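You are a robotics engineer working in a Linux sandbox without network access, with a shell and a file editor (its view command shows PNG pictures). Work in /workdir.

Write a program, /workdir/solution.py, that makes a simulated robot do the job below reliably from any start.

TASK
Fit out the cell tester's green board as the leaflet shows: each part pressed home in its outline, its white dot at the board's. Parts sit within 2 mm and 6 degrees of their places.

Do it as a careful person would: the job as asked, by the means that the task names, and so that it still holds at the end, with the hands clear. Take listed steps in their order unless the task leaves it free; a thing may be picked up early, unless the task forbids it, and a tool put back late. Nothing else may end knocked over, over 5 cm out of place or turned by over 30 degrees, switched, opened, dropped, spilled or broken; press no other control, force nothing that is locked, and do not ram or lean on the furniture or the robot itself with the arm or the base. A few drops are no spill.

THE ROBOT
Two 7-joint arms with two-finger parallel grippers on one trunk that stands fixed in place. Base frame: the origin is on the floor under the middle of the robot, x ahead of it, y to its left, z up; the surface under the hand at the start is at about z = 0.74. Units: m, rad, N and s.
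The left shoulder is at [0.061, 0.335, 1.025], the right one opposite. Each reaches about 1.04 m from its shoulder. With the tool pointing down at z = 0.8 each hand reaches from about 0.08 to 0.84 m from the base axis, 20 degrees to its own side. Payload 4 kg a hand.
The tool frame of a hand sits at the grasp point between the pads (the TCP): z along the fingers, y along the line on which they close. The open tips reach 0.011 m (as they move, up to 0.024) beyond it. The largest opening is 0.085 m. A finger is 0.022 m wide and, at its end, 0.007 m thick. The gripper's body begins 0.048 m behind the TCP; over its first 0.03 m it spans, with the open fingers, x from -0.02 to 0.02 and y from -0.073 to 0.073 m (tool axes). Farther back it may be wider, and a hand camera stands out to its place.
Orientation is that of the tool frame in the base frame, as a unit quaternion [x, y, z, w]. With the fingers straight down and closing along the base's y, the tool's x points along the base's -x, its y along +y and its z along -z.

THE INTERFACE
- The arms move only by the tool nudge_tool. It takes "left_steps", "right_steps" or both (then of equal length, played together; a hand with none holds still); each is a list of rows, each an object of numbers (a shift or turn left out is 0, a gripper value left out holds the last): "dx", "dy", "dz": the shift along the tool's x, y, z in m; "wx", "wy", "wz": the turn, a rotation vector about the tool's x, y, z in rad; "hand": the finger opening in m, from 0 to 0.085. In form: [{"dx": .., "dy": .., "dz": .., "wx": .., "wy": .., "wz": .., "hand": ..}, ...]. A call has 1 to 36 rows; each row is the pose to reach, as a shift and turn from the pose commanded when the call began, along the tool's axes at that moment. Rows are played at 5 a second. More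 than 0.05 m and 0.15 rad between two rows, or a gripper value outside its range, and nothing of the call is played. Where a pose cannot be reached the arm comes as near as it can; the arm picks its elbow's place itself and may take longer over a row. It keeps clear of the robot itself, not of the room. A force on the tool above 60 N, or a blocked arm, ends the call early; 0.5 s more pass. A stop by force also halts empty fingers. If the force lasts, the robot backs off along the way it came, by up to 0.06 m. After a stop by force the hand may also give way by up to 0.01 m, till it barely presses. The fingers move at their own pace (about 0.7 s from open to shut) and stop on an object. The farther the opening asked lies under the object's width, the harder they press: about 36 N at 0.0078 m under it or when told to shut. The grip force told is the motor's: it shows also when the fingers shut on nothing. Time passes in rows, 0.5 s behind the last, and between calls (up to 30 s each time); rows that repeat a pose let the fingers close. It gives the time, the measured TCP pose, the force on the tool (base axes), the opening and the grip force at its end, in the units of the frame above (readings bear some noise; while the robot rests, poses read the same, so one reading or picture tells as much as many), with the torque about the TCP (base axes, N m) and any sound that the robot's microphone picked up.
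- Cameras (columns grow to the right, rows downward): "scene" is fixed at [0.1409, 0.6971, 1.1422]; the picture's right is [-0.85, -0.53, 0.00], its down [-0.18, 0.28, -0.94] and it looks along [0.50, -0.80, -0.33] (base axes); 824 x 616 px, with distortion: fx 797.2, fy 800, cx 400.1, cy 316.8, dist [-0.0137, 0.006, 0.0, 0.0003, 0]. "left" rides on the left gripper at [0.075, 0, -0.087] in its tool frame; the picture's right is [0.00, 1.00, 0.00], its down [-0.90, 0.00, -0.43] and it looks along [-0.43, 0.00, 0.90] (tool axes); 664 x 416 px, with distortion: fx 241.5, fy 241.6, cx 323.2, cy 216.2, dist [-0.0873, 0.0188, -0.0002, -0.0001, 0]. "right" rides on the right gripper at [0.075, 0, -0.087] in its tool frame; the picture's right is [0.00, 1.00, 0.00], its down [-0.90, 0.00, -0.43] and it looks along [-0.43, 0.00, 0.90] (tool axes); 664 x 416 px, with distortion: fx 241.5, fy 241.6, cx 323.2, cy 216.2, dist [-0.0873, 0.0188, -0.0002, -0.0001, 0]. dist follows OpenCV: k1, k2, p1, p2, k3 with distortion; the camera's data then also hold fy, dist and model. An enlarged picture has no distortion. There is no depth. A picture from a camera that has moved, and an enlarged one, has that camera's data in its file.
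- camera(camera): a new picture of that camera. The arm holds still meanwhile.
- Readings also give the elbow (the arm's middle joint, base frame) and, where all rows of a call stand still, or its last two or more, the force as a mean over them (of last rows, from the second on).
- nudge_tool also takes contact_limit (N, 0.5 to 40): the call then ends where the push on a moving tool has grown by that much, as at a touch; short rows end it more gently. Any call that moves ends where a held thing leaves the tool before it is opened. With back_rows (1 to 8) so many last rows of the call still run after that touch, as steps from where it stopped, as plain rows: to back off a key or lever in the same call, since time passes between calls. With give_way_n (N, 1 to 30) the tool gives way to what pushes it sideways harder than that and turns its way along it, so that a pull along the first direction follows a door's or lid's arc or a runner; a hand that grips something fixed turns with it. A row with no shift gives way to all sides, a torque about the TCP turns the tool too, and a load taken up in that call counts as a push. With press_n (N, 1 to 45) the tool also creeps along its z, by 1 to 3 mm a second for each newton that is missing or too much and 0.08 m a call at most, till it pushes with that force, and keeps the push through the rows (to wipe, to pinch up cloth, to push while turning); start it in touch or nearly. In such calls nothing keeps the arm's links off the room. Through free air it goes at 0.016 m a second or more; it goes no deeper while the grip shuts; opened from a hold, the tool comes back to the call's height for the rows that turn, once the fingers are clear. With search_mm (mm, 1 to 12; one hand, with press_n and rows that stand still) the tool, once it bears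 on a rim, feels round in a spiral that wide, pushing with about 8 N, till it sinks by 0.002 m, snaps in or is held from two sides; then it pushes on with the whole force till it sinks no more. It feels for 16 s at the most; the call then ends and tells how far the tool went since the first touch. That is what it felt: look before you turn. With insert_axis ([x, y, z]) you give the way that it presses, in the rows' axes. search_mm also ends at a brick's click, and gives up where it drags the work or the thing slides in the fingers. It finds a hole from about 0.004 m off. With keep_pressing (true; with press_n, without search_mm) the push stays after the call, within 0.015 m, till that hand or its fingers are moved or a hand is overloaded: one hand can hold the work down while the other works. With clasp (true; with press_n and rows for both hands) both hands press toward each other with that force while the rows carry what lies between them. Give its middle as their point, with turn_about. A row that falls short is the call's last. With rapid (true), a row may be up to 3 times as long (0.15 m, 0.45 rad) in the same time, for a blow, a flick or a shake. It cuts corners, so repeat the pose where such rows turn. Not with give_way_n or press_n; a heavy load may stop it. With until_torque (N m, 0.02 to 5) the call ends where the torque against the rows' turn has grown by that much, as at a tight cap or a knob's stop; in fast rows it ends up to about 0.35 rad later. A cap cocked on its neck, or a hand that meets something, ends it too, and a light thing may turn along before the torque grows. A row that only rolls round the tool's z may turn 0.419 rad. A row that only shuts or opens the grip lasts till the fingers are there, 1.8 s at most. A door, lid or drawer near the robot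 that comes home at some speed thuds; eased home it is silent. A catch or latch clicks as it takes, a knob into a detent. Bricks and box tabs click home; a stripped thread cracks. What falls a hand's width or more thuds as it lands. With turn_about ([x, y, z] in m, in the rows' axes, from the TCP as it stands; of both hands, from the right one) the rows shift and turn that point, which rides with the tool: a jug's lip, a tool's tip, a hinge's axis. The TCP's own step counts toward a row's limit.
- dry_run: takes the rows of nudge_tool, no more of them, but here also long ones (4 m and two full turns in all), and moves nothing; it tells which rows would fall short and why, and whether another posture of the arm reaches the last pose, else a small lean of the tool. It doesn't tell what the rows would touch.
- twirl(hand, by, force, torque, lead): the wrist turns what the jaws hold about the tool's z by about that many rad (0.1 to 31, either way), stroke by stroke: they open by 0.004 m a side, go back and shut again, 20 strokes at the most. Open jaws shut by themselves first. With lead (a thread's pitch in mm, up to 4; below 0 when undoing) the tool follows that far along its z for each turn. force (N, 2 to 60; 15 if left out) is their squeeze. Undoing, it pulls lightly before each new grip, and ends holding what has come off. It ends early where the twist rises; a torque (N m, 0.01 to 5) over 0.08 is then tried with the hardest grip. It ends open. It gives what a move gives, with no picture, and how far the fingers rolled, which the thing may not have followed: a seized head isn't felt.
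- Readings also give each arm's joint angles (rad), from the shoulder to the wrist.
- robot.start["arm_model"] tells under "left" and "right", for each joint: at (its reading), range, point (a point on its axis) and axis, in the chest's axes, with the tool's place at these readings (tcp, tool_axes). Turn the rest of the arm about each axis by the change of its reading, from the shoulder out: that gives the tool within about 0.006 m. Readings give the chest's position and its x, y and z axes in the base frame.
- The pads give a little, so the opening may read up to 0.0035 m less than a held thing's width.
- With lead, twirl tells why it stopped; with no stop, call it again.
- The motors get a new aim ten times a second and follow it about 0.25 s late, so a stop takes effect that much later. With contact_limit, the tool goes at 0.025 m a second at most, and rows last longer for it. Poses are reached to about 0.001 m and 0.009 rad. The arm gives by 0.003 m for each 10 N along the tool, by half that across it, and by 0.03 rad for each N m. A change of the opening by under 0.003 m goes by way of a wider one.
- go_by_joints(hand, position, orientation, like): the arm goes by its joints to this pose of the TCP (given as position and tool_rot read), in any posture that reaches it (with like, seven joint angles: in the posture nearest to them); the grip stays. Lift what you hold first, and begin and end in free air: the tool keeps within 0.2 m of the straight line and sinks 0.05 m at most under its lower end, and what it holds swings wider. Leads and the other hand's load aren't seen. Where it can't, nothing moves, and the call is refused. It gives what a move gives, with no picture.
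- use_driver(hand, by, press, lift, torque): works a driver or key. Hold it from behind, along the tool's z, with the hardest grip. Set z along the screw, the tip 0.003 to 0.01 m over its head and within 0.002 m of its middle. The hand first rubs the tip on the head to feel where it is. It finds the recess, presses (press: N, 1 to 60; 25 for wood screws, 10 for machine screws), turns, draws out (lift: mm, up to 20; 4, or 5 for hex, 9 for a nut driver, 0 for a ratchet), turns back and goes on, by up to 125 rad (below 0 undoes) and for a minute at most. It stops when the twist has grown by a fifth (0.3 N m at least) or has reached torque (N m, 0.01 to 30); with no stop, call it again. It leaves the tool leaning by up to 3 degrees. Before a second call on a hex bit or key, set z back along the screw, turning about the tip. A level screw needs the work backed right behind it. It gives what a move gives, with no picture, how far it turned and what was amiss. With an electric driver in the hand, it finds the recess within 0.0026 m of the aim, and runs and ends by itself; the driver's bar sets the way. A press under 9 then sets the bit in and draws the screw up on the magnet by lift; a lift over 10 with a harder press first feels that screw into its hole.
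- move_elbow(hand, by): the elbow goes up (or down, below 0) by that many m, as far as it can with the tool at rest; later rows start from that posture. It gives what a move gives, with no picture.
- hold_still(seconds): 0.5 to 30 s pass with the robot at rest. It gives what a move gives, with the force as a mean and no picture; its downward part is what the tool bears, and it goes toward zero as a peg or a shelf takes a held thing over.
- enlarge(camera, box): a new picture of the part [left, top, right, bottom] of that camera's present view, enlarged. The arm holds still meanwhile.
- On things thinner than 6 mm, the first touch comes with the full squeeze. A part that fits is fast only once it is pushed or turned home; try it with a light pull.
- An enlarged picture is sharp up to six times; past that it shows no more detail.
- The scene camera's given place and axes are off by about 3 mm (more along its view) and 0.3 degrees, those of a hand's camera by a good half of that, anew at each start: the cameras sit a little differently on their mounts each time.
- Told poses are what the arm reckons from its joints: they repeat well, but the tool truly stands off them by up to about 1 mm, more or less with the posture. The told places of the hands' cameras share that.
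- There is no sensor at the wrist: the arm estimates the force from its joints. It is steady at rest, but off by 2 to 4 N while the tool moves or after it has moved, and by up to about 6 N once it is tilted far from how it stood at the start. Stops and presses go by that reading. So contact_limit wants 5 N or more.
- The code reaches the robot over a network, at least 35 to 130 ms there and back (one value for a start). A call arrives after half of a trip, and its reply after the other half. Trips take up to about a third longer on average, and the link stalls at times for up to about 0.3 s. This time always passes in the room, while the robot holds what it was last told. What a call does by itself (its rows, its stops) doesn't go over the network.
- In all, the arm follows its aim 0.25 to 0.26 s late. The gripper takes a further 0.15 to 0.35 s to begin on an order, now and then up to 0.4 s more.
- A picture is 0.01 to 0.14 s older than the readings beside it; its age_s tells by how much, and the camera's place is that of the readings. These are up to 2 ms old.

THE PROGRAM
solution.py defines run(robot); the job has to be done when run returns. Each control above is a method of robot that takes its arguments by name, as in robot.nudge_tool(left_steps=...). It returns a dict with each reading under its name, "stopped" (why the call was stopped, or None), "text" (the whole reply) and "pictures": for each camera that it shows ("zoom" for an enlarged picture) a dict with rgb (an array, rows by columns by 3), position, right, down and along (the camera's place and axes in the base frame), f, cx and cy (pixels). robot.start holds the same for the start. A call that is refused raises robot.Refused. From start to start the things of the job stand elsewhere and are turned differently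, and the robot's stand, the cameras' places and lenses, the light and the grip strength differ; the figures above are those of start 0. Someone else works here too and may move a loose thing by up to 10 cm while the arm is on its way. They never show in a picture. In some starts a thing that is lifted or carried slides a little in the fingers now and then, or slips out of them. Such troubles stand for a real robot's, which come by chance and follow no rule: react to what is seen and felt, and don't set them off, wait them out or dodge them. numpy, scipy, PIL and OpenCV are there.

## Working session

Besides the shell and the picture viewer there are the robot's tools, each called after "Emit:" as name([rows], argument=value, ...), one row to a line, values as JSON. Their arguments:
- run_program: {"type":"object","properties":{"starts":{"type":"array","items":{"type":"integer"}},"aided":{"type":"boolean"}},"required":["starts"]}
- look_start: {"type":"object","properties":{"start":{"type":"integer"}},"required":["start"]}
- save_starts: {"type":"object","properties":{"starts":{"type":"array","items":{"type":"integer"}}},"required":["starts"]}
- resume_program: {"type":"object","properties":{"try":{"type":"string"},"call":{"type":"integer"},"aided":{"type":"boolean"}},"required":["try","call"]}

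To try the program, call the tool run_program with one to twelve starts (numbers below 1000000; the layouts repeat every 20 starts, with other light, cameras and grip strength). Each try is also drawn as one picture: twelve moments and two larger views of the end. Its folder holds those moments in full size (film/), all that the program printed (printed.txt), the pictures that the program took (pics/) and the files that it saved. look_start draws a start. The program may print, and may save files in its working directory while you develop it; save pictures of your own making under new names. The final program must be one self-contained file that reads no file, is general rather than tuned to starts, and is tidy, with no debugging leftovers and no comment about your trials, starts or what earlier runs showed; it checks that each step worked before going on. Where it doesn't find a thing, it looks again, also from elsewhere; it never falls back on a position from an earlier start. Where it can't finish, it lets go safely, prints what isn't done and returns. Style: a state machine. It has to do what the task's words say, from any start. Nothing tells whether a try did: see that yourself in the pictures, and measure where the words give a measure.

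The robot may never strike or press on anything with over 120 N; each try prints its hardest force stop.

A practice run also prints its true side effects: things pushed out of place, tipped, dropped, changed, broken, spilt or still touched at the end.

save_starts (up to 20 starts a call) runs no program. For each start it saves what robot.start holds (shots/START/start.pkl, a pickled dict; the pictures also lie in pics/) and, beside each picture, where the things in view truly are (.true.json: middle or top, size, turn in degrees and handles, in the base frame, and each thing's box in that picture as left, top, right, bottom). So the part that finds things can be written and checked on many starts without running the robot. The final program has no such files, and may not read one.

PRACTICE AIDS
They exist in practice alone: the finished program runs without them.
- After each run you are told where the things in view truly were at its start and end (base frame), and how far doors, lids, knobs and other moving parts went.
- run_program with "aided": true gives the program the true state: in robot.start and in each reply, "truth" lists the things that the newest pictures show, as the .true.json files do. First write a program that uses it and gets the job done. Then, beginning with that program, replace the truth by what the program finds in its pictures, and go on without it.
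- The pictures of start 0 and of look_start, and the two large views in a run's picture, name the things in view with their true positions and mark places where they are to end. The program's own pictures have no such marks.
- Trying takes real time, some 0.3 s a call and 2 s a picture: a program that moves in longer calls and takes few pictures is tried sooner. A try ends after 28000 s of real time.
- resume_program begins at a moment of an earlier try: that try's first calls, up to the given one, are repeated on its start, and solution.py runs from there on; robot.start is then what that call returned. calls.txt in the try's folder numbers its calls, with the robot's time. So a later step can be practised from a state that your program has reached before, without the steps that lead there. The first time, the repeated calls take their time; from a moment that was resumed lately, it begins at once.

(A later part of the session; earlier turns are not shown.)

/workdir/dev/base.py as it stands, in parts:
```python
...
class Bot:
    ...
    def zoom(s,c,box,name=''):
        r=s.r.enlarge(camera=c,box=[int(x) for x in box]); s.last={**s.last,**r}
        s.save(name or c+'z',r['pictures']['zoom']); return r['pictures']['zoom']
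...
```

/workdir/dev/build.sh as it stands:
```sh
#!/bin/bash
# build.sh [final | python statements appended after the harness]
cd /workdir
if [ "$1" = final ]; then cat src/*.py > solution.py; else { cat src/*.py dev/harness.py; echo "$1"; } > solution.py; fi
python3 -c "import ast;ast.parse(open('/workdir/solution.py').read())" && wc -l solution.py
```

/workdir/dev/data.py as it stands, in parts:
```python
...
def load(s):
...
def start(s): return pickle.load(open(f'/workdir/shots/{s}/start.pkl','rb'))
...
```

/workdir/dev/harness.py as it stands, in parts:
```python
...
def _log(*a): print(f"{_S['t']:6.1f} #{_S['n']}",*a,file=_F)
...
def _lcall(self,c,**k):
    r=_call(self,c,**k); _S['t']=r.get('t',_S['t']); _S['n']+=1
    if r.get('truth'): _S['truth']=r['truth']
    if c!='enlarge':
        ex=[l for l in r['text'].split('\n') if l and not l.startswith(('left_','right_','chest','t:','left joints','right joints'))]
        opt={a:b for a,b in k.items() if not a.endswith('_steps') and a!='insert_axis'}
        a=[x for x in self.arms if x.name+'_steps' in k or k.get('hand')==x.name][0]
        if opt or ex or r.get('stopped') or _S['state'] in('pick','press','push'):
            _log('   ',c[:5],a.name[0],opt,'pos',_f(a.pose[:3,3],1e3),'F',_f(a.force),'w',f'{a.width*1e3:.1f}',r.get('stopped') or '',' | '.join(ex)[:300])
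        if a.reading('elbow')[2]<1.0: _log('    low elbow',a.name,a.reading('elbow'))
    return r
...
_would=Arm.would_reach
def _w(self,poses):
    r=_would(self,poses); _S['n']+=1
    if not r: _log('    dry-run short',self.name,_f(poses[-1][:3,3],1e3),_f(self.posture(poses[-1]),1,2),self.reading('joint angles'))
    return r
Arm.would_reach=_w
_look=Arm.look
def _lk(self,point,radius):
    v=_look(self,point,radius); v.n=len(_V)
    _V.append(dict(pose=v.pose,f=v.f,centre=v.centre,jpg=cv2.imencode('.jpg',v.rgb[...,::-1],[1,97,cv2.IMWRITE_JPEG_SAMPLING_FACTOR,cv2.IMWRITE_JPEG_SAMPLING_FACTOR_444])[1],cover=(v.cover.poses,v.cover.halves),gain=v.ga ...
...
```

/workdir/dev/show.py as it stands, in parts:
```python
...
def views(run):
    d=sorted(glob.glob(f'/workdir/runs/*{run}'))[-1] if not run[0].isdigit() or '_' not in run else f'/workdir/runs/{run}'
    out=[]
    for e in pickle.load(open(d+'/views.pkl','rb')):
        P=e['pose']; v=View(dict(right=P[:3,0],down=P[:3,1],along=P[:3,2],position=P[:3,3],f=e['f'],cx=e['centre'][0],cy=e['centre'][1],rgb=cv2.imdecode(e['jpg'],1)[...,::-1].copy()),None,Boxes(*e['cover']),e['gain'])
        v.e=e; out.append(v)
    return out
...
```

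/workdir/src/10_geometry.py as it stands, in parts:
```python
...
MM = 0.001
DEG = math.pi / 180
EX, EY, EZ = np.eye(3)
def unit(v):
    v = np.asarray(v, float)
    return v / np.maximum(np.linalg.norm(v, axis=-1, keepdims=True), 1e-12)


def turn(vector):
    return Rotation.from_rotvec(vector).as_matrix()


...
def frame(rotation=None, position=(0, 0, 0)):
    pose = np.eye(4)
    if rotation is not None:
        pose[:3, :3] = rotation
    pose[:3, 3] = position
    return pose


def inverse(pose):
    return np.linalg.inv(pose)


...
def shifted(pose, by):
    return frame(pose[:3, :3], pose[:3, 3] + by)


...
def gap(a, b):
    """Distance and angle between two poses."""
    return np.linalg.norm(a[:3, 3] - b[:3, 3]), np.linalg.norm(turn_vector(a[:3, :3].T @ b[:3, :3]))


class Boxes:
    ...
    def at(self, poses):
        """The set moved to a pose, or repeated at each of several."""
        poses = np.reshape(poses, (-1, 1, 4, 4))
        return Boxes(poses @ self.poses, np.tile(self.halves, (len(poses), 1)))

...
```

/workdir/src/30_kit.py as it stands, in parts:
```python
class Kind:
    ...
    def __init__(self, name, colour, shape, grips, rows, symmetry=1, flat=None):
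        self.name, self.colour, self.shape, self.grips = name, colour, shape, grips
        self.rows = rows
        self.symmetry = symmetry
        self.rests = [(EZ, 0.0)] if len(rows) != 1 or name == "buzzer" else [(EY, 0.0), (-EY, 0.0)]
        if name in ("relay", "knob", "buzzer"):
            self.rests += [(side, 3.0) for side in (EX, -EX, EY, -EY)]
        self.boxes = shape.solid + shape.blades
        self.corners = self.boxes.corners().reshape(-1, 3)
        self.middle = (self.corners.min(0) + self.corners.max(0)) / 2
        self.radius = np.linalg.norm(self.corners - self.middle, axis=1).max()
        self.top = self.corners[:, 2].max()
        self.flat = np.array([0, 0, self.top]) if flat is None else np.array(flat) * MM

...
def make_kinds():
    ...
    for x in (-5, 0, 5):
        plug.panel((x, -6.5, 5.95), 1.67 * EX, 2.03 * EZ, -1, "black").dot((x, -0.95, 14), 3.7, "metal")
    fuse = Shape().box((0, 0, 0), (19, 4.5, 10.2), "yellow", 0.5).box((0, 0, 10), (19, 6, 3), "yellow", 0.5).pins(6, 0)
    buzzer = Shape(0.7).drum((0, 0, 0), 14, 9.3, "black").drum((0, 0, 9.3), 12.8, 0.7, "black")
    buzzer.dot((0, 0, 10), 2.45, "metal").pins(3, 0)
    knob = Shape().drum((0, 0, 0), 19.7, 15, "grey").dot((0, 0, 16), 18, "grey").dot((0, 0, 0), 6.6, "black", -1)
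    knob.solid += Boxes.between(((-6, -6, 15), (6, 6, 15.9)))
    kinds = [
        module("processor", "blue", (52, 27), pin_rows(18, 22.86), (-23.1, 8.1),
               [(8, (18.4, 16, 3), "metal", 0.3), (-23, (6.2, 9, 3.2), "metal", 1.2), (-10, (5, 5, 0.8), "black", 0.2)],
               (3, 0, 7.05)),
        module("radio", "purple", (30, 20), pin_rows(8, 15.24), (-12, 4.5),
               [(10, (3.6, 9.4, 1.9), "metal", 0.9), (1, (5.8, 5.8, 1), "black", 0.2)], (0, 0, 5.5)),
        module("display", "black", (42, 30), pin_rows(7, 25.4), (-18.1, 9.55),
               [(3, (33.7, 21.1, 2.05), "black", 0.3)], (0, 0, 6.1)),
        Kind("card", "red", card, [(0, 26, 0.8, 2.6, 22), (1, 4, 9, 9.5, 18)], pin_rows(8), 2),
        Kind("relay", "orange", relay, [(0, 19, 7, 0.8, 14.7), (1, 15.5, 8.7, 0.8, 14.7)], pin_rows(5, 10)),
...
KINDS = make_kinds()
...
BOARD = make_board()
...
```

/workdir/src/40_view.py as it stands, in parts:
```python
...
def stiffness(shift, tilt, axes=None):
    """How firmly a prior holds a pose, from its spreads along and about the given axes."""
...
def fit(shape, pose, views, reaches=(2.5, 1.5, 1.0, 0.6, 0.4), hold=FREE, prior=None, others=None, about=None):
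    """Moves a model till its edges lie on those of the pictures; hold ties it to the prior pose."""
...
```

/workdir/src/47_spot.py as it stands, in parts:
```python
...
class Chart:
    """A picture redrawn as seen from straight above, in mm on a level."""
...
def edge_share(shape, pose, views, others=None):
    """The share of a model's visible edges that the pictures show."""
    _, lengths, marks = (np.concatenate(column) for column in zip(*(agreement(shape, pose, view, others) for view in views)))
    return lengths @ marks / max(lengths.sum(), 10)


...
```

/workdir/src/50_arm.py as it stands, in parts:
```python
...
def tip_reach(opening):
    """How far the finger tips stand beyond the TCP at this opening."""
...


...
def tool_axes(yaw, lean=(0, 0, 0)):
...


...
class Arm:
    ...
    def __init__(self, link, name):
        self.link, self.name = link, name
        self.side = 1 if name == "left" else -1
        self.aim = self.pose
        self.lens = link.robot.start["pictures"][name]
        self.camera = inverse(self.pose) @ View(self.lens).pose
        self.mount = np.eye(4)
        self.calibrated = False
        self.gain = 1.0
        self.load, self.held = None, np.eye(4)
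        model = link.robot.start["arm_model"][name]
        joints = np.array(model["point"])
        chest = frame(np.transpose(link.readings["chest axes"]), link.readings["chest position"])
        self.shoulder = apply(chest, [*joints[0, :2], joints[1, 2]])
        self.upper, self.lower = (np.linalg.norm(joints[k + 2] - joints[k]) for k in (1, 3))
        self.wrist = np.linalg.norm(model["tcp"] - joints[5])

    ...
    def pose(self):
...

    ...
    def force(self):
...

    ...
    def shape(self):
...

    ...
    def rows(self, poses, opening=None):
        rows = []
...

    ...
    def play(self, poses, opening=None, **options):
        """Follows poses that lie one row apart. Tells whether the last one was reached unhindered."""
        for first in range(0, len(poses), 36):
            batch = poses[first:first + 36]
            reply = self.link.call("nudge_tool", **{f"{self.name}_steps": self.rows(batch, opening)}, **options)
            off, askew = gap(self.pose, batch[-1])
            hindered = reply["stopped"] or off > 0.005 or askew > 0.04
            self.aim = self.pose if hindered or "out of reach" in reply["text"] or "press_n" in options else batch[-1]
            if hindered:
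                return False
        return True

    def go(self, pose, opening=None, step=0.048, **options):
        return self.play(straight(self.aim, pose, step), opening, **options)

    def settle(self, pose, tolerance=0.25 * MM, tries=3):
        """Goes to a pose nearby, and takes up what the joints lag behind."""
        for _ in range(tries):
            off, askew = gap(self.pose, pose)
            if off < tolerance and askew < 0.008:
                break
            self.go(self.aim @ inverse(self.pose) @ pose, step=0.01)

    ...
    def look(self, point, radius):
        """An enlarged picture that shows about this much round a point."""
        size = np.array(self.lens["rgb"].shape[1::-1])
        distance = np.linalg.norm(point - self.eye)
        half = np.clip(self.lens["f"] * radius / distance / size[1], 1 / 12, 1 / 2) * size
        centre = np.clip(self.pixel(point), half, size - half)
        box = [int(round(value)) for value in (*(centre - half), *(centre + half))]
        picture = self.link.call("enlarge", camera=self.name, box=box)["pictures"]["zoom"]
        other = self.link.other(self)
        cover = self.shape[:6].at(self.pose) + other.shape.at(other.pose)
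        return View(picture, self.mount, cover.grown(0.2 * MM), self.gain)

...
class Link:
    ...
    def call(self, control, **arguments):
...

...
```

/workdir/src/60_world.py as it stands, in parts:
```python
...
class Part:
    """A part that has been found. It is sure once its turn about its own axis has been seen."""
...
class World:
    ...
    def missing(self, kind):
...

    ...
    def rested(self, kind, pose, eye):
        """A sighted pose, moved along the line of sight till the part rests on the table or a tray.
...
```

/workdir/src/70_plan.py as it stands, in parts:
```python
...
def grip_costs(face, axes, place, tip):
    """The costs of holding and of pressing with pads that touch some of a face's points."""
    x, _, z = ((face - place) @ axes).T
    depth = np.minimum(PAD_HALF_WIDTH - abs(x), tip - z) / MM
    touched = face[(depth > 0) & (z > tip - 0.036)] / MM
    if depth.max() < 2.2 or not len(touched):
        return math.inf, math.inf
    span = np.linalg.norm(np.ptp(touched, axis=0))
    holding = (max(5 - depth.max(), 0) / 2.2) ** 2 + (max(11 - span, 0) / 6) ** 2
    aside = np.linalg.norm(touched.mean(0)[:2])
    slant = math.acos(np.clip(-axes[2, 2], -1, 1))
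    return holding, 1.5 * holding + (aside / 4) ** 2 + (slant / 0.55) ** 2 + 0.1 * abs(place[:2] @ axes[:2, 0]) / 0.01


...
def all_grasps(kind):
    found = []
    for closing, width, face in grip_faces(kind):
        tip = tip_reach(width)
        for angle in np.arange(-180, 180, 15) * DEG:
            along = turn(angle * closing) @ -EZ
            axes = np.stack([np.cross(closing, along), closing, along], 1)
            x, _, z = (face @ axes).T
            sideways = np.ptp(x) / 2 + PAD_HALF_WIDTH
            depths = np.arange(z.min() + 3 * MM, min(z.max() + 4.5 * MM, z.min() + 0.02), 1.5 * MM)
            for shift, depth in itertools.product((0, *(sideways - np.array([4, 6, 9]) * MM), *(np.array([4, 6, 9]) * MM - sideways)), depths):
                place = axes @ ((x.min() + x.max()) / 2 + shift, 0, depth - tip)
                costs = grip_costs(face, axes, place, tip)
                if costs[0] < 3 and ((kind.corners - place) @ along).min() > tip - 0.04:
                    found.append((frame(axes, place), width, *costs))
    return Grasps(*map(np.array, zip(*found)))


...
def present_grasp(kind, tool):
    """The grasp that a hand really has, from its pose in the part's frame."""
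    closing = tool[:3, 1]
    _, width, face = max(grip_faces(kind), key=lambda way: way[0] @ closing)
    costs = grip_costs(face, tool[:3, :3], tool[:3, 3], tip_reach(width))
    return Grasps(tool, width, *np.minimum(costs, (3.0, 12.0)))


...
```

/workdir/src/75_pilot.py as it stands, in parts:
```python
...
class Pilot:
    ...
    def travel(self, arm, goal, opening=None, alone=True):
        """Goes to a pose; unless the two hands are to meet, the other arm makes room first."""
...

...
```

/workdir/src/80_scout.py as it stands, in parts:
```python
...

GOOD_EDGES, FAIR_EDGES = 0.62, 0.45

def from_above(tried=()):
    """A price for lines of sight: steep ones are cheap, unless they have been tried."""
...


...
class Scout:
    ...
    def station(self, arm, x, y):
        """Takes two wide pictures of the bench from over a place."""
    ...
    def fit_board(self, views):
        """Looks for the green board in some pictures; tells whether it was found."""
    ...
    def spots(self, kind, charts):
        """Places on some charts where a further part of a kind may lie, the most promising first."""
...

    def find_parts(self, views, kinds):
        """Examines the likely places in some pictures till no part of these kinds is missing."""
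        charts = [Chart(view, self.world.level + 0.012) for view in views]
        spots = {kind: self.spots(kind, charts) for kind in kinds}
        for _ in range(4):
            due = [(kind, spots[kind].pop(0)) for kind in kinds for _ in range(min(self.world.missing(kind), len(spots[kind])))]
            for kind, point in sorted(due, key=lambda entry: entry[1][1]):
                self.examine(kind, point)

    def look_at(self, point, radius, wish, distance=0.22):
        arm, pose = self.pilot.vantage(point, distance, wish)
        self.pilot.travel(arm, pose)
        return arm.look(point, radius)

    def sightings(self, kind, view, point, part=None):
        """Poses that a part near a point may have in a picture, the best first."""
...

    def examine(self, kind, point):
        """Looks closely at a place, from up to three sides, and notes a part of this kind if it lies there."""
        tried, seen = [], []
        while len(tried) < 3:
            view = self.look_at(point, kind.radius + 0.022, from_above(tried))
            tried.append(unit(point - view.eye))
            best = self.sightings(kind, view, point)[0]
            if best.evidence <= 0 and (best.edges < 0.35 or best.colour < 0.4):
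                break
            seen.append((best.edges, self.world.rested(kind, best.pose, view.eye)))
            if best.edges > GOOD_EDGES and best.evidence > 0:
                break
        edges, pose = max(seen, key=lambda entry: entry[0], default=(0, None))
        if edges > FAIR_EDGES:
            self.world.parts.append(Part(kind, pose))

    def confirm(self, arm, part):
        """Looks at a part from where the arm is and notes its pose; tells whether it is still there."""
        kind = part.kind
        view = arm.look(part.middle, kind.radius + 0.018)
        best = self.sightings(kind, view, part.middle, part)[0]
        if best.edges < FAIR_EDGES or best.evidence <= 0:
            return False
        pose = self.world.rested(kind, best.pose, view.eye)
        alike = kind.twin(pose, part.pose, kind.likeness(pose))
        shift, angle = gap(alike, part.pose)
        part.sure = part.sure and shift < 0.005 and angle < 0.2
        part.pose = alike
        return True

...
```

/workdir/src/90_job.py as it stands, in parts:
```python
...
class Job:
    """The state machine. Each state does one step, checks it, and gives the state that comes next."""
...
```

View /workdir/v/s.png

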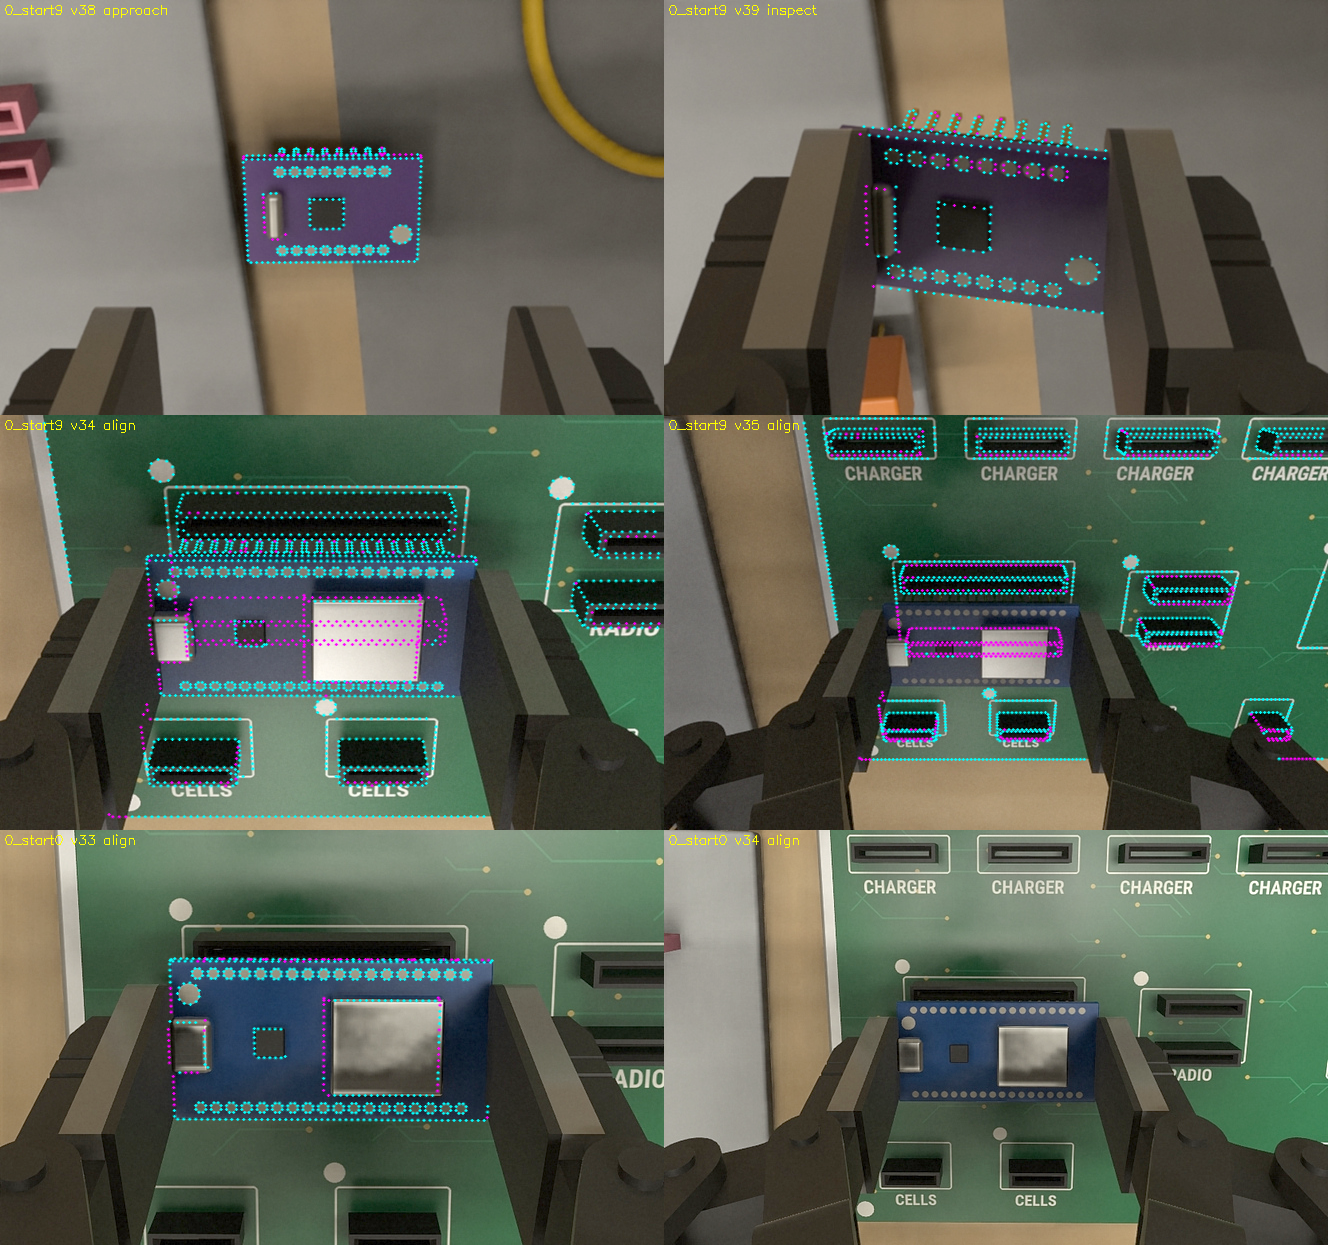

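```bash
cd /workdir && cat > /tmp/a.py <<'E'
import sys; sys.path.insert(0,'/workdir/dev')
from show import *
import json
V=views('010_start0'); vs=[V[33],V[34]]
B=frame(turn(np.array([0.1,0.3,-90])*DEG),(0.7001,-0.0694,0.7622))
k=KINDS['processor']; P=V[33].e['items'][0][1]; others=k.boxes.at(P)
for st in itertools.product((-4,0,4),repeat=2):
    F=fit(BOARD,shifted(B,np.array([*st,0])*MM),vs,(3,2,1.4,1,.6,.4),stiffness(0.003,0.01),B,others,np.array([.69,0,.76]))
    print(st,(inverse(B)@F)[:3,3]*1e3,round(edge_share(BOARD,F,vs,others),2),[round(edge_share(BOARD,F,[v],others),2) for v in vs])
for n in (31,32,33,34): print(n,(inverse(V[n].e['tool'])@V[n].pose)[:3,3]*1e3, V[n].pose[:3,3]*1e3)
E
python3 /tmp/a.py; ls runs/010_start0/pics | tail -4; python3 -c "
import json,glob
for f in sorted(glob.glob('/workdir/runs/010_start0/pics/*zoom.json'))[-3:]: d=json.load(open(f)); print({k:d[k] for k in d if k in('age_s','position','t')})"; tail -8 runs/010_start0/calls.txt | cut -c1-200; tail -3 runs/010_start9/calls.txt | cut -c1-300
```

```text
(-4, -4) [ 1.88 -4.18  0.25] 0.4 [np.float64(0.4), np.float64(0.4)]
(-4, 0) [ 1.25 -3.52 -0.77] 0.43 [np.float64(0.42), np.float64(0.43)]
(-4, 4) [-2.16 -4.   -0.53] 0.36 [np.float64(0.32), np.float64(0.37)]
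(0, -4) [2.28 0.48 4.6 ] 0.43 [np.float64(0.28), np.float64(0.5)]
(0, 0) [ 1.08 -0.46 -0.05] 0.43 [np.float64(0.22), np.float64(0.52)]
(0, 4) [-1.72 -0.16  1.59] 0.35 [np.float64(0.24), np.float64(0.39)]
(4, -4) [2.16 4.09 3.34] 0.31 [np.float64(0.21), np.float64(0.37)]
(4, 0) [1.09 3.36 0.69] 0.3 [np.float64(0.2), np.float64(0.37)]
(4, 4) [-1.21  4.13  3.7 ] 0.31 [np.float64(0.21), np.float64(0.37)]
31 [ 74.2   -1.25 -87.31] [468.6    1.97 919.03]
32 [ 74.13  -1.63 -87.38] [460.29  -0.92 924.38]
33 [ 71.66   0.13 -85.58] [735.92 -10.5  909.81]
34 [ 71.58  -0.37 -84.56] [736.12 -10.   908.81]
115_zoom.json
115_zoom.png
116_zoom.json
116_zoom.png
{'position': [0.4583, -0.0005, 0.9245], 'age_s': 0.098}
{'position': [0.7377, -0.0115, 0.9099], 'age_s': 0.126}
{'position': [0.7379, -0.011, 0.9089], 'age_s': 0.095}
89 153.2 s nudge_tool
90 154.6 s nudge_tool
91 155.7 s nudge_tool
92 155.8 s enlarge
93 156.1 s dry_run
94 162.7 s nudge_tool
95 162.8 s enlarge
96 163.3 s enlarge
121 173.8 s dry_run
122 173.9 s dry_run
123 174.0 s dry_run
```

```bash
cd /workdir && python3 - <<'E'
p='src/50_arm.py'; s=open(p).read()
s=s.replace('''            off, askew = gap(self.pose, batch[-1])
''','''            self.resting = False
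            off, askew = gap(self.pose, batch[-1])
            if not reply["stopped"] and (off > 0.002 or askew > 0.02):
                self.rest()
                off, askew = gap(self.pose, batch[-1])
''')
s=s.replace('''    def go(self, pose''','''    def rest(self):
        """Waits till the arm stands still."""
        for _ in range(0 if self.resting else 8):
            before = self.pose
            self.link.call("hold_still", seconds=0.5)
            if gap(before, self.pose)[0] < 0.25 * MM:
                break
        self.resting = True

    def go(self, pose''')
s=s.replace('''        size = np.array(self.lens["rgb"].shape[1::-1])
''','''        self.rest()
        size = np.array(self.lens["rgb"].shape[1::-1])
''')
s=s.replace("        self.calibrated = False\n","        self.calibrated = self.resting = False\n")
s=s.replace('''            off, askew = gap(self.pose, pose)
            if off < tolerance''','''            self.rest()
            off, askew = gap(self.pose, pose)
            if off < tolerance''')
open(p,'w').write(s)
p='dev/harness.py'; s=open(p).read()
s=s.replace("    if c!='enlarge':\n","    if c not in('enlarge','hold_still'):\n")
s=s.replace("""    r=_would(self,poses); _S['n']+=1
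    if not r: _log(""","""    r=_would(self,poses); _S['n']+=1
    if not r:
        st=math.ceil(len(poses)/34); _S['n']+=1
        try: _log('    ',len(poses),self.link.robot.dry_run(**{f"{self.name}_steps": self.rows(poses[::-1][::st][::-1])})['text'][:400].replace('\\n',' | '))
        except Exception as e: _log('    refused',e)
    if not r: _log(""")
open(p,'w').write(s)
E
cat > dev/e6.py <<'E'
def _run(robot):
    j=Job(robot); _S['job']=j; W=j.world
    x,y=W.board[:2,3]
    vs=[v for a in j.link.arms for v in j.scout.station(a,x-0.03,y+a.side*0.03)]
    j.scout.fit_board(vs); _log('level',W.level*1e3)
    T=[t for t in robot.start['truth']]
    pts=np.array([t['centre'][:2] for t in T if 'board' not in t['name']])
    ys=np.arange(-0.08,0.09,0.01)+y; cand=np.array([(x-0.15,q) for q in ys]); c=cand[np.linalg.norm(cand[:,None]-pts,axis=2).min(1).argmax()]
    for a in j.link.arms:
        for w in (0.0,0.015,0.03,0.052):
            P=frame(tool_axes(a.side*1.57),(*c,0.74+tip_reach(w)+0.008))
            j.pilot.travel(a,P,w); a.rest(); f0=a.force[2]
            a.go(shifted(P,-0.012*EZ),step=0.001,contact_limit=8); a.rest(); z1,f1=a.pose[2,3],a.force[2]-f0
            a.go(shifted(a.aim,-0.003*EZ),step=0.001); a.rest(); z2,f2=a.pose[2,3],a.force[2]-f0
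            print(a.name[0],f'w{a.width*1e3:.0f} tip-table {(z1-tip_reach(a.width)-0.74)*1e3:.1f}@{f1:.0f}N {(z2-tip_reach(a.width)-0.74)*1e3:.1f}@{f2:.0f}N',end='; ')
            a.go(P)
        v=a.look(W.board[:3,3],0.1)
        a.go(shifted(P,0.06*EZ))
    print('level',round(W.level*1e3,1))
E
dev/build.sh "$(cat dev/e6.py)"
```

```text
2196 solution.py
```

Emit:
run_program(starts=[9,4], aided=true)

```text
start 9: the program ran to its end; ended at 134 s after 88 calls; force stops 0; side effects: none; picture: runs/011_start9/film.png
truly, at the start (base frame, m): processor module middle [0.703, 0.259, 0.747], turned -120.0 degrees; relay middle [0.468, 0.25, 0.757], turned 179.0 degrees; charger card middle [0.614, 0.224, 0.763], turned -92.0 degrees; charger card middle [0.561, 0.364, 0.763], turned -92.0 degrees; terminal plug middle [0.44, 0.307, 0.746], turned 115.0 degrees; fuse middle [0.465, 0.198, 0.748], turned -123.0 degrees; buzzer middle [0.641, 0.455, 0.748], turned 53.0 degrees; display module middle [0.424, -0.133, 0.746], turned -9.0 degrees; radio module middle [0.599, -0.368, 0.746], turned 85.0 degrees; relay middle [0.536, -0.339, 0.757], turned 91.0 degrees; charger card middle [0.56, -0.174, 0.763], turned -90.0 degrees; charger card middle [0.56, -0.248, 0.763], turned -90.0 degrees; terminal plug middle [0.694, -0.229, 0.746], turned 129.0 degrees; knurled knob middle [0.453, -0.007, 0.748], turned 39.0 degrees; second module board middle [0.56, -0.24, 0.747], turned -90.0 degrees; green main board middle [0.6, 0.03, 0.759], turned -90.0 degrees
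truly, at the end (base frame, m): processor module middle [0.703, 0.259, 0.747], turned -120.0 degrees; relay middle [0.468, 0.25, 0.757], turned 179.0 degrees; charger card middle [0.614, 0.224, 0.763], turned -92.0 degrees; charger card middle [0.561, 0.364, 0.763], turned -92.0 degrees; terminal plug middle [0.44, 0.307, 0.746], turned 115.0 degrees; fuse middle [0.465, 0.198, 0.748], turned -123.0 degrees; buzzer middle [0.641, 0.455, 0.748], turned 53.0 degrees; display module middle [0.424, -0.133, 0.746], turned -9.0 degrees; radio module middle [0.599, -0.368, 0.746], turned 85.0 degrees; relay middle [0.536, -0.339, 0.757], turned 91.0 degrees; charger card middle [0.56, -0.174, 0.763], turned -90.0 degrees; charger card middle [0.56, -0.248, 0.763], turned -90.0 degrees; terminal plug middle [0.694, -0.229, 0.746], turned 129.0 degrees; knurled knob middle [0.453, -0.007, 0.748], turned 39.0 degrees; green main board middle [0.6, 0.03, 0.759], turned -90.0 degrees; first module board middle [0.558, 0.298, 0.747], turned -92.0 degrees
l w0 tip-table -0.0@2N -0.1@7N; l w15 tip-table -0.1@1N -0.1@8N; l w30 tip-table -0.2@2N -0.3@8N; l w52 tip-table 0.1@2N 0.1@8N; r w0 tip-table -0.5@1N -0.6@7N; r w15 tip-table -0.4@1N -0.4@6N; r w30 tip-table -0.3@1N -0.4@6N; r w53 tip-table -0.4@8N -0.5@13N; level 739.9
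done 0 t 133.7

start 4: the program ran to its end; ended at 148 s after 94 calls; force stops 0; side effects: none; picture: runs/011_start4/film.png
truly, at the start (base frame, m): processor module middle [0.618, 0.427, 0.749], turned -42.0 degrees; relay middle [0.553, 0.299, 0.751], turned -74.0 degrees; charger card middle [0.718, 0.228, 0.763], turned -90.0 degrees; charger card middle [0.66, 0.366, 0.763], turned -90.0 degrees; terminal plug middle [0.697, 0.274, 0.752], turned 178.0 degrees; fuse middle [0.642, 0.204, 0.748], turned -134.0 degrees; buzzer middle [0.77, 0.443, 0.748], turned 121.0 degrees; display module middle [0.53, -0.28, 0.746], turned 81.0 degrees; radio module middle [0.648, -0.334, 0.752], turned 5.0 degrees; relay middle [0.64, -0.388, 0.751], turned -79.0 degrees; charger card middle [0.66, -0.174, 0.763], turned -90.0 degrees; charger card middle [0.66, -0.248, 0.763], turned -90.0 degrees; terminal plug middle [0.589, -0.245, 0.752], turned 70.0 degrees; knurled knob middle [0.502, -0.181, 0.748], turned 172.0 degrees; second module board middle [0.66, -0.24, 0.747], turned -90.0 degrees; green main board middle [0.7, 0.03, 0.759], turned -90.0 degrees
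truly, at the end (base frame, m): processor module middle [0.618, 0.427, 0.749], turned -42.0 degrees; relay middle [0.553, 0.299, 0.751], turned -74.0 degrees; charger card middle [0.718, 0.228, 0.763], turned -90.0 degrees; charger card middle [0.66, 0.366, 0.763], turned -90.0 degrees; terminal plug middle [0.697, 0.274, 0.752], turned 178.0 degrees; fuse middle [0.642, 0.204, 0.748], turned -134.0 degrees; buzzer middle [0.77, 0.443, 0.748], turned 121.0 degrees; display module middle [0.53, -0.28, 0.746], turned 81.0 degrees; radio module middle [0.648, -0.334, 0.752], turned 5.0 degrees; relay middle [0.64, -0.388, 0.751], turned -79.0 degrees; charger card middle [0.66, -0.174, 0.763], turned -90.0 degrees; charger card middle [0.66, -0.248, 0.763], turned -90.0 degrees; terminal plug middle [0.589, -0.245, 0.752], turned 70.0 degrees; knurled knob middle [0.502, -0.181, 0.748], turned 172.0 degrees; green main board middle [0.7, 0.03, 0.759], turned -90.0 degrees; second module board middle [0.66, -0.24, 0.747], turned -90.0 degrees
l w0 tip-table -0.4@6N -0.5@11N; l w15 tip-table -0.3@7N -0.3@12N; l w30 tip-table -0.1@2N -0.3@7N; l w52 tip-table -0.3@0N -0.4@5N; r w0 tip-table -0.6@6N -0.6@11N; r w15 tip-table -0.5@2N -0.6@7N; r w30 tip-table -0.4@0N -0.5@5N; r w53 tip-table -0.5@6N -0.6@11N; level 739.7
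done 0 t 148.1
```

```bash
cd /workdir && python3 - <<'E'
p='src/80_scout.py'; s=open(p).read()
a=s.index("    def find_parts"); b=s.index("    def look_at")
s=s[:a]+'''    def find_parts(self, views, kinds):
        """Examines the likely places in some pictures till no part of these kinds is missing."""
        charts = [Chart(view, self.world.level + 0.012) for view in views]
        leads = {kind: [(point, []) for point in self.spots(kind, charts)[:self.world.missing(kind) + 4]] for kind in kinds}
        while due := [(kind, *queue.pop(0)) for kind, queue in leads.items() for _ in queue[:max(self.world.missing(kind), 0)]]:
            for kind, point, tried in sorted(due, key=lambda lead: lead[1][1]):
                if self.examine(kind, point, tried):
                    leads[kind].append((point, tried))

'''+s[b:]
a=s.index("    def examine"); b=s.index("    def confirm")
s=s[:a]+'''    def examine(self, kind, point, tried):
        """Looks closely at a place, along a line of sight not yet tried, and notes a part that lies there.

        Tells whether the place is worth another look.
        """
        view = self.look_at(point, kind.radius + 0.022, from_above(tried))
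        tried.append(unit(point - view.eye))
        best = self.sightings(kind, view, point)[0]
        if best.evidence > 0 and best.edges > GOOD_EDGES - 0.05 * len(tried):
            self.world.parts.append(Part(kind, self.world.rested(kind, best.pose, view.eye)))
            return False
        return len(tried) < 3 and best.edges > 0.25 and best.colour > 0.4

'''+s[b:]
s=s.replace("GOOD_EDGES, FAIR_EDGES = 0.62, 0.45","GOOD_EDGES, FAIR_EDGES = 0.68, 0.45")
open(p,'w').write(s)
p='src/30_kit.py'; s=open(p).read()
s=s.replace("[(EY, 0.0), (-EY, 0.0)]","[(EY, 4.0), (-EY, 4.0)]").replace("[(side, 3.0) for","[(side, 4.0) for")
open(p,'w').write(s)
p='src/70_plan.py'; s=open(p).read()
s=s.replace("    if depth.max() < 2.2 or not len(touched):","    if depth.max() < 2.5 or not len(touched):")
s=s.replace("holding = (max(5 - depth.max(), 0) / 2.2) ** 2 +","holding = (max(5.5 - depth.max(), 0) / 1.4) ** 2 +")
s=s.replace("if costs[0] < 3 and","if costs[0] < 4 and")
s=s.replace("np.arange(z.min() + 3 * MM, min(z.max() + 4.5 * MM","np.arange(z.min() + 3 * MM, min(z.max() + 6.5 * MM")
s=s.replace("np.minimum(costs, (3.0, 12.0))","np.minimum(costs, (4.0, 12.0))")
open(p,'w').write(s)
E
dev/build.sh "_STOP=7"
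```

```text
2175 solution.py
```

Emit:
run_program(starts=[9,0,1], aided=true)

```text
start 9: the program ran to its end; ended at 480 s after 417 calls; force stops 0; side effects: ct charger0 is still touched; picture: runs/012_start9/film.png
truly, at the start (base frame, m): processor module middle [0.703, 0.259, 0.747], turned -120.0 degrees; relay middle [0.468, 0.25, 0.757], turned 179.0 degrees; charger card middle [0.614, 0.224, 0.763], turned -92.0 degrees; charger card middle [0.561, 0.364, 0.763], turned -92.0 degrees; terminal plug middle [0.44, 0.307, 0.746], turned 115.0 degrees; fuse middle [0.465, 0.198, 0.748], turned -123.0 degrees; buzzer middle [0.641, 0.455, 0.748], turned 53.0 degrees; display module middle [0.424, -0.133, 0.746], turned -9.0 degrees; radio module middle [0.599, -0.368, 0.746], turned 85.0 degrees; relay middle [0.536, -0.339, 0.757], turned 91.0 degrees; charger card middle [0.56, -0.174, 0.763], turned -90.0 degrees; charger card middle [0.56, -0.248, 0.763], turned -90.0 degrees; terminal plug middle [0.694, -0.229, 0.746], turned 129.0 degrees; knurled knob middle [0.453, -0.007, 0.748], turned 39.0 degrees; second module board middle [0.56, -0.24, 0.747], turned -90.0 degrees; green main board middle [0.6, 0.03, 0.759], turned -90.0 degrees
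truly, at the end (base frame, m): processor module middle [0.594, 0.092, 0.77], turned -90.0 degrees; relay middle [0.468, 0.25, 0.757], turned 179.0 degrees; charger card middle [0.646, 0.088, 0.791], turned -90.0 degrees; charger card middle [0.638, 0.119, 0.77], turned -90.0 degrees; terminal plug middle [0.44, 0.307, 0.746], turned 115.0 degrees; fuse middle [0.465, 0.198, 0.748], turned -123.0 degrees; buzzer middle [0.641, 0.455, 0.748], turned 53.0 degrees; display module middle [0.594, -0.036, 0.769], turned -90.0 degrees; radio module middle [0.594, 0.03, 0.768], turned -90.0 degrees; relay middle [0.536, -0.339, 0.757], turned 91.0 degrees; charger card middle [0.56, -0.174, 0.763], turned -90.0 degrees; charger card middle [0.56, -0.248, 0.763], turned -90.0 degrees; terminal plug middle [0.694, -0.229, 0.746], turned 129.0 degrees; knurled knob middle [0.453, -0.007, 0.748], turned 39.0 degrees; green main board middle [0.6, 0.03, 0.759], turned -90.0 degrees; first module board middle [0.558, 0.298, 0.747], turned -92.0 degrees
Trouble: the card does not come to rest over its socket
done 4 t 479.7

start 0: the program ran to its end; ended at 492 s after 408 calls; force stops 0; side effects: ct charger0 is still touched; picture: runs/012_start0/film.png
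truly, at the start (base frame, m): processor module middle [0.499, 0.014, 0.747], turned 107.0 degrees; relay middle [0.569, 0.118, 0.757], turned -147.0 degrees; charger card middle [0.718, 0.11, 0.763], turned -92.0 degrees; charger card middle [0.665, 0.25, 0.763], turned -92.0 degrees; terminal plug middle [0.543, -0.129, 0.746], turned -38.0 degrees; fuse middle [0.64, 0.345, 0.743], turned 25.0 degrees; buzzer middle [0.557, -0.018, 0.748], turned 26.0 degrees; display module middle [0.7, -0.326, 0.752], turned 108.0 degrees; radio module middle [0.578, -0.197, 0.746], turned 25.0 degrees; relay middle [0.738, -0.473, 0.748], turned -176.0 degrees; charger card middle [0.66, -0.274, 0.763], turned -90.0 degrees; charger card middle [0.66, -0.348, 0.763], turned -90.0 degrees; terminal plug middle [0.594, -0.388, 0.756], turned -129.0 degrees; knurled knob middle [0.635, -0.504, 0.748], turned 164.0 degrees; first module board middle [0.663, 0.184, 0.747], turned -92.0 degrees; second module board middle [0.66, -0.34, 0.747], turned -90.0 degrees
truly, at the end (base frame, m): processor module middle [0.694, -0.008, 0.77], turned -90.0 degrees; relay middle [0.569, 0.118, 0.757], turned -147.0 degrees; charger card middle [0.754, -0.016, 0.793], turned -90.0 degrees; charger card middle [0.746, 0.02, 0.778], turned -91.0 degrees; terminal plug middle [0.543, -0.129, 0.746], turned -38.0 degrees; fuse middle [0.64, 0.345, 0.743], turned 25.0 degrees; buzzer middle [0.557, -0.018, 0.748], turned 26.0 degrees; display module middle [0.694, -0.136, 0.768], turned -90.0 degrees; radio module middle [0.694, -0.07, 0.768], turned -90.0 degrees; relay middle [0.738, -0.473, 0.748], turned -176.0 degrees; charger card middle [0.66, -0.274, 0.763], turned -90.0 degrees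; charger card middle [0.66, -0.348, 0.763], turned -90.0 degrees; terminal plug middle [0.594, -0.388, 0.756], turned -129.0 degrees; knurled knob middle [0.635, -0.504, 0.748], turned 164.0 degrees; green main board middle [0.7, -0.07, 0.759], turned -90.0 degrees; first module board middle [0.663, 0.184, 0.747], turned -92.0 degrees
Trouble: the card was not gripped
Trouble: the card does not come to rest over its socket
done 4 t 491.6

start 1: the program ran to its end; ended at 496 s after 394 calls; force stops 0; side effects: ct charger1 is still touched; picture: runs/012_start1/film.png
truly, at the start (base frame, m): processor module middle [0.496, 0.248, 0.749], turned -161.0 degrees; relay middle [0.791, 0.368, 0.751], turned -31.0 degrees; charger card middle [0.668, 0.228, 0.763], turned -90.0 degrees; charger card middle [0.61, 0.366, 0.763], turned -90.0 degrees; terminal plug middle [0.477, 0.363, 0.746], turned -34.0 degrees; fuse middle [0.493, 0.117, 0.743], turned 20.0 degrees; buzzer middle [0.538, 0.171, 0.747], turned 175.0 degrees; display module middle [0.523, -0.201, 0.752], turned 123.0 degrees; radio module middle [0.711, -0.249, 0.75], turned 168.0 degrees; relay middle [0.588, -0.113, 0.751], turned -2.0 degrees; charger card middle [0.61, -0.174, 0.763], turned -90.0 degrees; charger card middle [0.61, -0.248, 0.763], turned -90.0 degrees; terminal plug middle [0.617, -0.385, 0.746], turned 114.0 degrees; knurled knob middle [0.572, -0.349, 0.754], turned 33.0 degrees; second module board middle [0.61, -0.24, 0.747], turned -90.0 degrees; first module board middle [0.61, 0.3, 0.747], turned -90.0 degrees
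truly, at the end (base frame, m): processor module middle [0.644, 0.092, 0.77], turned -90.0 degrees; relay middle [0.791, 0.368, 0.751], turned -31.0 degrees; charger card middle [0.668, 0.228, 0.763], turned -90.0 degrees; charger card middle [0.697, 0.12, 0.79], turned -90.0 degrees; terminal plug middle [0.477, 0.363, 0.746], turned -34.0 degrees; fuse middle [0.493, 0.117, 0.743], turned 20.0 degrees; buzzer middle [0.538, 0.171, 0.747], turned 175.0 degrees; display module middle [0.523, -0.201, 0.752], turned 123.0 degrees; radio module middle [0.644, 0.03, 0.768], turned -90.0 degrees; relay middle [0.588, -0.113, 0.751], turned -2.0 degrees; charger card middle [0.61, -0.174, 0.763], turned -90.0 degrees; charger card middle [0.61, -0.248, 0.763], turned -90.0 degrees; terminal plug middle [0.617, -0.385, 0.746], turned 114.0 degrees; knurled knob middle [0.572, -0.349, 0.754], turned 33.0 degrees; green main board middle [0.65, 0.03, 0.759], turned -90.0 degrees; first module board middle [0.61, 0.3, 0.747], turned -90.0 degrees
Trouble: the display was not gripped
Trouble: the display was not gripped
Trouble: the display was not gripped
Trouble: the display was not gripped
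Trouble: the display was not gripped
Trouble: the display was not gripped
Trouble: the card does not come to rest over its socket
done 2 t 496.4
```

```bash
cd /workdir && sed -i 's/the force on the tool changed by as much as was asked.*/TOUCH/' runs/012*/log.txt && sed -n '/APPROACH radio/,$p' runs/012_start9/log.txt | grep -v "nudge . {} " | cut -c1-200
```

```text
 193.7 #146 APPROACH radio1
 193.7 #146     plan r Seating 4.3 x15@[0 0 2] 0.1s
 201.3 #151     v35 sight radio ev 487 e 0.89 c 0.97 at [600.5 -367.9 746.0] tilt 0 1.4s
 201.3 #151 PICK radio1
 205.5 #153     nudge r {'contact_limit': 9.0} pos [606.2 -368.2 771.5] F [-0.6 1.0 0.3] w 44.4  
 209.6 #156 INSPECT radio1
 211.7 #159     v36 hold d [-0.1 0.3 -0.0] [-0.1 0.2 0.4] e 0.87 c 0.88
 211.7 #159     plan r Seating 4.6 x15@[0 0 2] 0.0s
 211.7 #159 ALIGN radio1
 225.3 #166     v37 hold d [-0.1 -1.5 0.3] [-0.2 -0.0 0.1] e 0.83 c 0.89
 225.3 #167     v38 board [2.1 -0.7 -0.0][-0.4 0.1 0.2] 0.75
 237.6 #180     v39 hold d [-0.3 -0.3 0.1] [0.1 -0.1 -0.1] e 0.84 c 0.89
 237.6 #181     v40 board [2.2 -0.7 -0.0][-0.4 0.1 0.2] 0.74
 245.9 #189 PRESS radio1
 247.7 #190     nudge r {'contact_limit': 9.0} pos [587.2 30.4 798.9] F [-2.6 -2.5 8.0] w 29.9  
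 250.5 #192     nudge r {'press_n': 22.0} pos [587.2 30.1 793.2] F [-5.9 -6.4 20.2] w 29.9  heard: snap
 251.5 #193     release at [0.0 0.4 -2.1][0.1 -0.2 -0.1] F [-5.9 -6.4 20.5]
 257.0 #197 VERIFY radio1
 259.9 #202     v42 board [2.1 -0.8 0.1][-0.5 0.1 0.2] 0.77
 259.9 #202     seen [0.3 0.0 -1.0][-4.2 1.1 0.9]
 259.9 #202 APPROACH display2
 259.9 #202     plan l Seating 0.1 x0@[0 0 -2] 0.2s
 259.9 #204      30 right hand would fall short: row 28, 29, 30 (row 28: joint 6, 7 at its end (1 is at the shoulder); short by 0.01 m and 2.426 rad; another posture of the arm reaches the last pose)
 259.9 #204     dry-run short right [340.0 -540.0 970.1] [0.43 1.04 0.00 0.64] [0.515, 0.874, -0.312, 1.304, 0.543, 0.862, 2.119]
 259.9 #206      30 right hand would fall short: row 28, 29, 30 (row 28: joint 6, 7 at its end (1 is at the shoulder); short by 0.01 m and 2.426 rad; another posture of the arm reaches the last pose)
 259.9 #206     dry-run short right [340.0 -540.0 970.1] [0.43 1.04 0.00 0.64] [0.515, 0.874, -0.312, 1.304, 0.543, 0.862, 2.119]
 259.9 #208      30 right hand would fall short: row 28, 29, 30 (row 28: joint 6, 7 at its end (1 is at the shoulder); short by 0.012 m and 2.426 rad; another posture of the arm reaches the last pose)
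 259.9 #208     dry-run short right [340.0 -540.0 970.1] [0.43 1.04 0.00 0.64] [0.515, 0.874, -0.312, 1.304, 0.543, 0.862, 2.119]
 259.9 #210      30 right hand would fall short: row 28, 29, 30 (row 28: joint 6, 7 at its end (1 is at the shoulder); short by 0.011 m and 2.409 rad; another posture of the arm reaches the last pose)
 259.9 #210     dry-run short right [340.0 -540.0 970.1] [0.43 1.04 0.00 0.64] [0.515, 0.874, -0.312, 1.304, 0.543, 0.862, 2.119]
 259.9 #212      30 right hand would fall short: row 28, 29, 30 (row 28: joint 6, 7 at its end (1 is at the shoulder); short by 0.012 m and 2.409 rad; another posture of the arm reaches the last pose)
 259.9 #212     dry-run short right [340.0 -540.0 970.1] [0.43 1.04 0.00 0.64] [0.515, 0.874, -0.312, 1.304, 0.543, 0.862, 2.119]
 274.9 #220     v43 sight display ev 832 e 0.84 c 1.00 at [424.9 -135.8 746.5] tilt 1 2.9s
 274.9 #220 PICK display2
 280.9 #222     nudge l {'contact_limit': 9.0} pos [425.7 -136.9 767.4] F [-1.4 -1.3 0.5] w 56.8  
 285.0 #225 INSPECT display2
 287.1 #228     v44 hold d [-0.3 0.2 0.4] [-0.0 0.0 0.0] e 0.75 c 0.97
 287.1 #228     plan l Seating 0.3 x0@[-0 -0 -1] 0.0s
 287.1 #228 ALIGN display2
 293.2 #233     v45 hold d [2.0 1.2 2.6] [0.6 6.9 0.1] e 0.63 c 0.88
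 293.2 #234     v46 board [2.0 -0.6 0.8][-0.2 0.1 0.3] 0.78
 304.9 #245     v47 hold d [-0.5 0.1 -2.7] [-0.4 -7.0 -0.1] e 0.76 c 0.82
 304.9 #246     v48 board [1.9 -0.8 1.1][-0.2 0.1 0.3] 0.78
 315.1 #257     v49 hold d [0.1 0.2 0.3] [0.1 -0.0 0.0] e 0.80 c 0.87
 315.1 #258     v50 board [2.1 -0.9 0.7][-0.2 0.1 0.3] 0.79
 325.5 #268 PRESS display2
 327.5 #269     nudge l {'contact_limit': 9.0} pos [591.1 -35.9 796.1] F [0.0 -1.4 2.9] w 42.0 stopped in row 6 (left hand): TOUCH
 329.3 #270     nudge l {'press_n': 22.0} pos [591.0 -35.9 790.8] F [-6.5 3.4 21.1] w 42.0  heard: snap
 330.3 #271     release at [0.3 0.1 -1.4][0.3 -0.0 0.2] F [-6.5 3.6 20.9]
 335.8 #275 VERIFY display2
 338.6 #280     v52 board [1.9 -0.9 0.8][-0.2 0.1 0.3] 0.85
 338.6 #280     seen [-2.0 0.6 -1.3][0.8 -0.4 -0.1]
 338.6 #280 APPROACH card3
 338.6 #280     plan l Seating 0.0 x0@[0 0 10] 0.5s
 345.6 #285     v53 sight card ev 200 e 0.74 c 0.93 at [559.6 363.1 762.1] tilt 2 0.4s
 345.6 #285 PICK card3
 348.9 #287     nudge l {'contact_limit': 9.0} pos [558.7 363.3 789.1] F [0.1 -1.3 1.3] w 39.6  
 352.8 #290 INSPECT card3
 354.9 #293     v54 hold d [0.6 0.7 -1.9] [-0.5 -0.0 -2.2] e 0.49 c 0.67
 354.9 #293     plan l Seating 0.0 x0@[-1 -1 9] 0.1s
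 354.9 #293 ALIGN card3
 360.9 #298     v55 hold d [-2.6 0.6 3.4] [1.3 0.1 0.1] e 0.49 c 0.58
 360.9 #299     v56 board [1.9 -0.9 1.0][-0.1 0.2 0.3] 0.79
 371.7 #310     v57 hold d [-0.8 -0.4 1.1] [1.3 0.3 1.0] e 0.51 c 0.57
 371.7 #311     v58 board [1.8 -1.0 1.0][-0.1 0.2 0.3] 0.80
 383.6 #323     v59 hold d [-0.4 -0.2 0.1] [-0.2 -2.1 0.2] e 0.49 c 0.56
 383.6 #324     v60 board [1.5 -0.8 0.9][-0.2 0.2 0.3] 0.81
 393.3 #334     v61 hold d [1.0 0.3 -1.3] [0.3 -0.6 0.2] e 0.50 c 0.55
 393.3 #335     v62 board [1.6 -0.8 0.8][-0.1 0.2 0.3] 0.80
 400.4 #341 PRESS card3
 402.2 #342     nudge l {'contact_limit': 9.0} pos [646.5 121.6 804.4] F [1.0 0.0 0.7] w 26.4  
 404.0 #343     nudge l {'press_n': 22.0} pos [649.0 120.3 799.8] F [-3.4 1.3 20.3] w 26.0  
 407.2 #346     release at [1.5 4.6 -7.0][1.3 -0.2 0.3] F [-2.6 -1.2 19.9]
 412.9 #350 VERIFY card3
 415.7 #355     v64 board [1.7 -0.7 1.0][-0.1 0.3 0.2] 0.81
 415.7 #355     seen [0.3 -0.2 3.5][-6.6 3.8 -3.5]
 415.7 #355 APPROACH card4
 415.7 #355     plan l Seating 0.1 y0@[0 0 12] 0.4s
 421.5 #359     v65 sight card ev 89 e 0.74 c 0.98 at [614.5 223.7 763.0] tilt 0 0.2s
 421.5 #359 PICK card4
 424.6 #361     nudge l {'contact_limit': 9.0} pos [614.0 223.6 790.5] F [1.1 1.1 0.6] w 18.0  
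 428.7 #364 INSPECT card4
 430.8 #367     v66 hold d [-1.0 -0.3 0.4] [-1.7 23.2 2.5] e 0.60 c 0.49
 430.8 #367     plan l Seating 1.4 y23@[-2 0 11] 0.1s
 430.8 #367 ALIGN card4
 435.7 #371     v67 hold d [-1.4 0.2 0.9] [0.6 -20.2 -1.1] e 0.61 c 0.68
 435.7 #372     v68 board [-0.6 0.7 1.4][-0.1 0.2 0.3] 0.47
 448.6 #384     v69 hold d [-0.2 0.4 -1.1] [-0.2 -2.8 -0.7] e 0.67 c 0.75
 448.6 #385     v70 board [-0.7 0.8 1.0][-0.0 0.2 0.3] 0.48
 459.3 #396     v71 hold d [-6.7 -0.5 -4.0] [1.4 -3.1 0.3] e 0.72 c 0.51
 459.3 #397     v72 board [-0.3 0.7 0.6][0.0 0.2 0.2] 0.46
 469.4 #407     v73 hold d [4.6 0.7 5.1] [-1.5 0.2 -0.8] e 0.68 c 0.61
 469.4 #408     v74 board [-0.0 0.8 0.8][-0.1 0.1 0.3] 0.46
 479.7 #417 !!! Trouble the card does not come to rest over its socket
 479.7 #417 RECOVER card4
```

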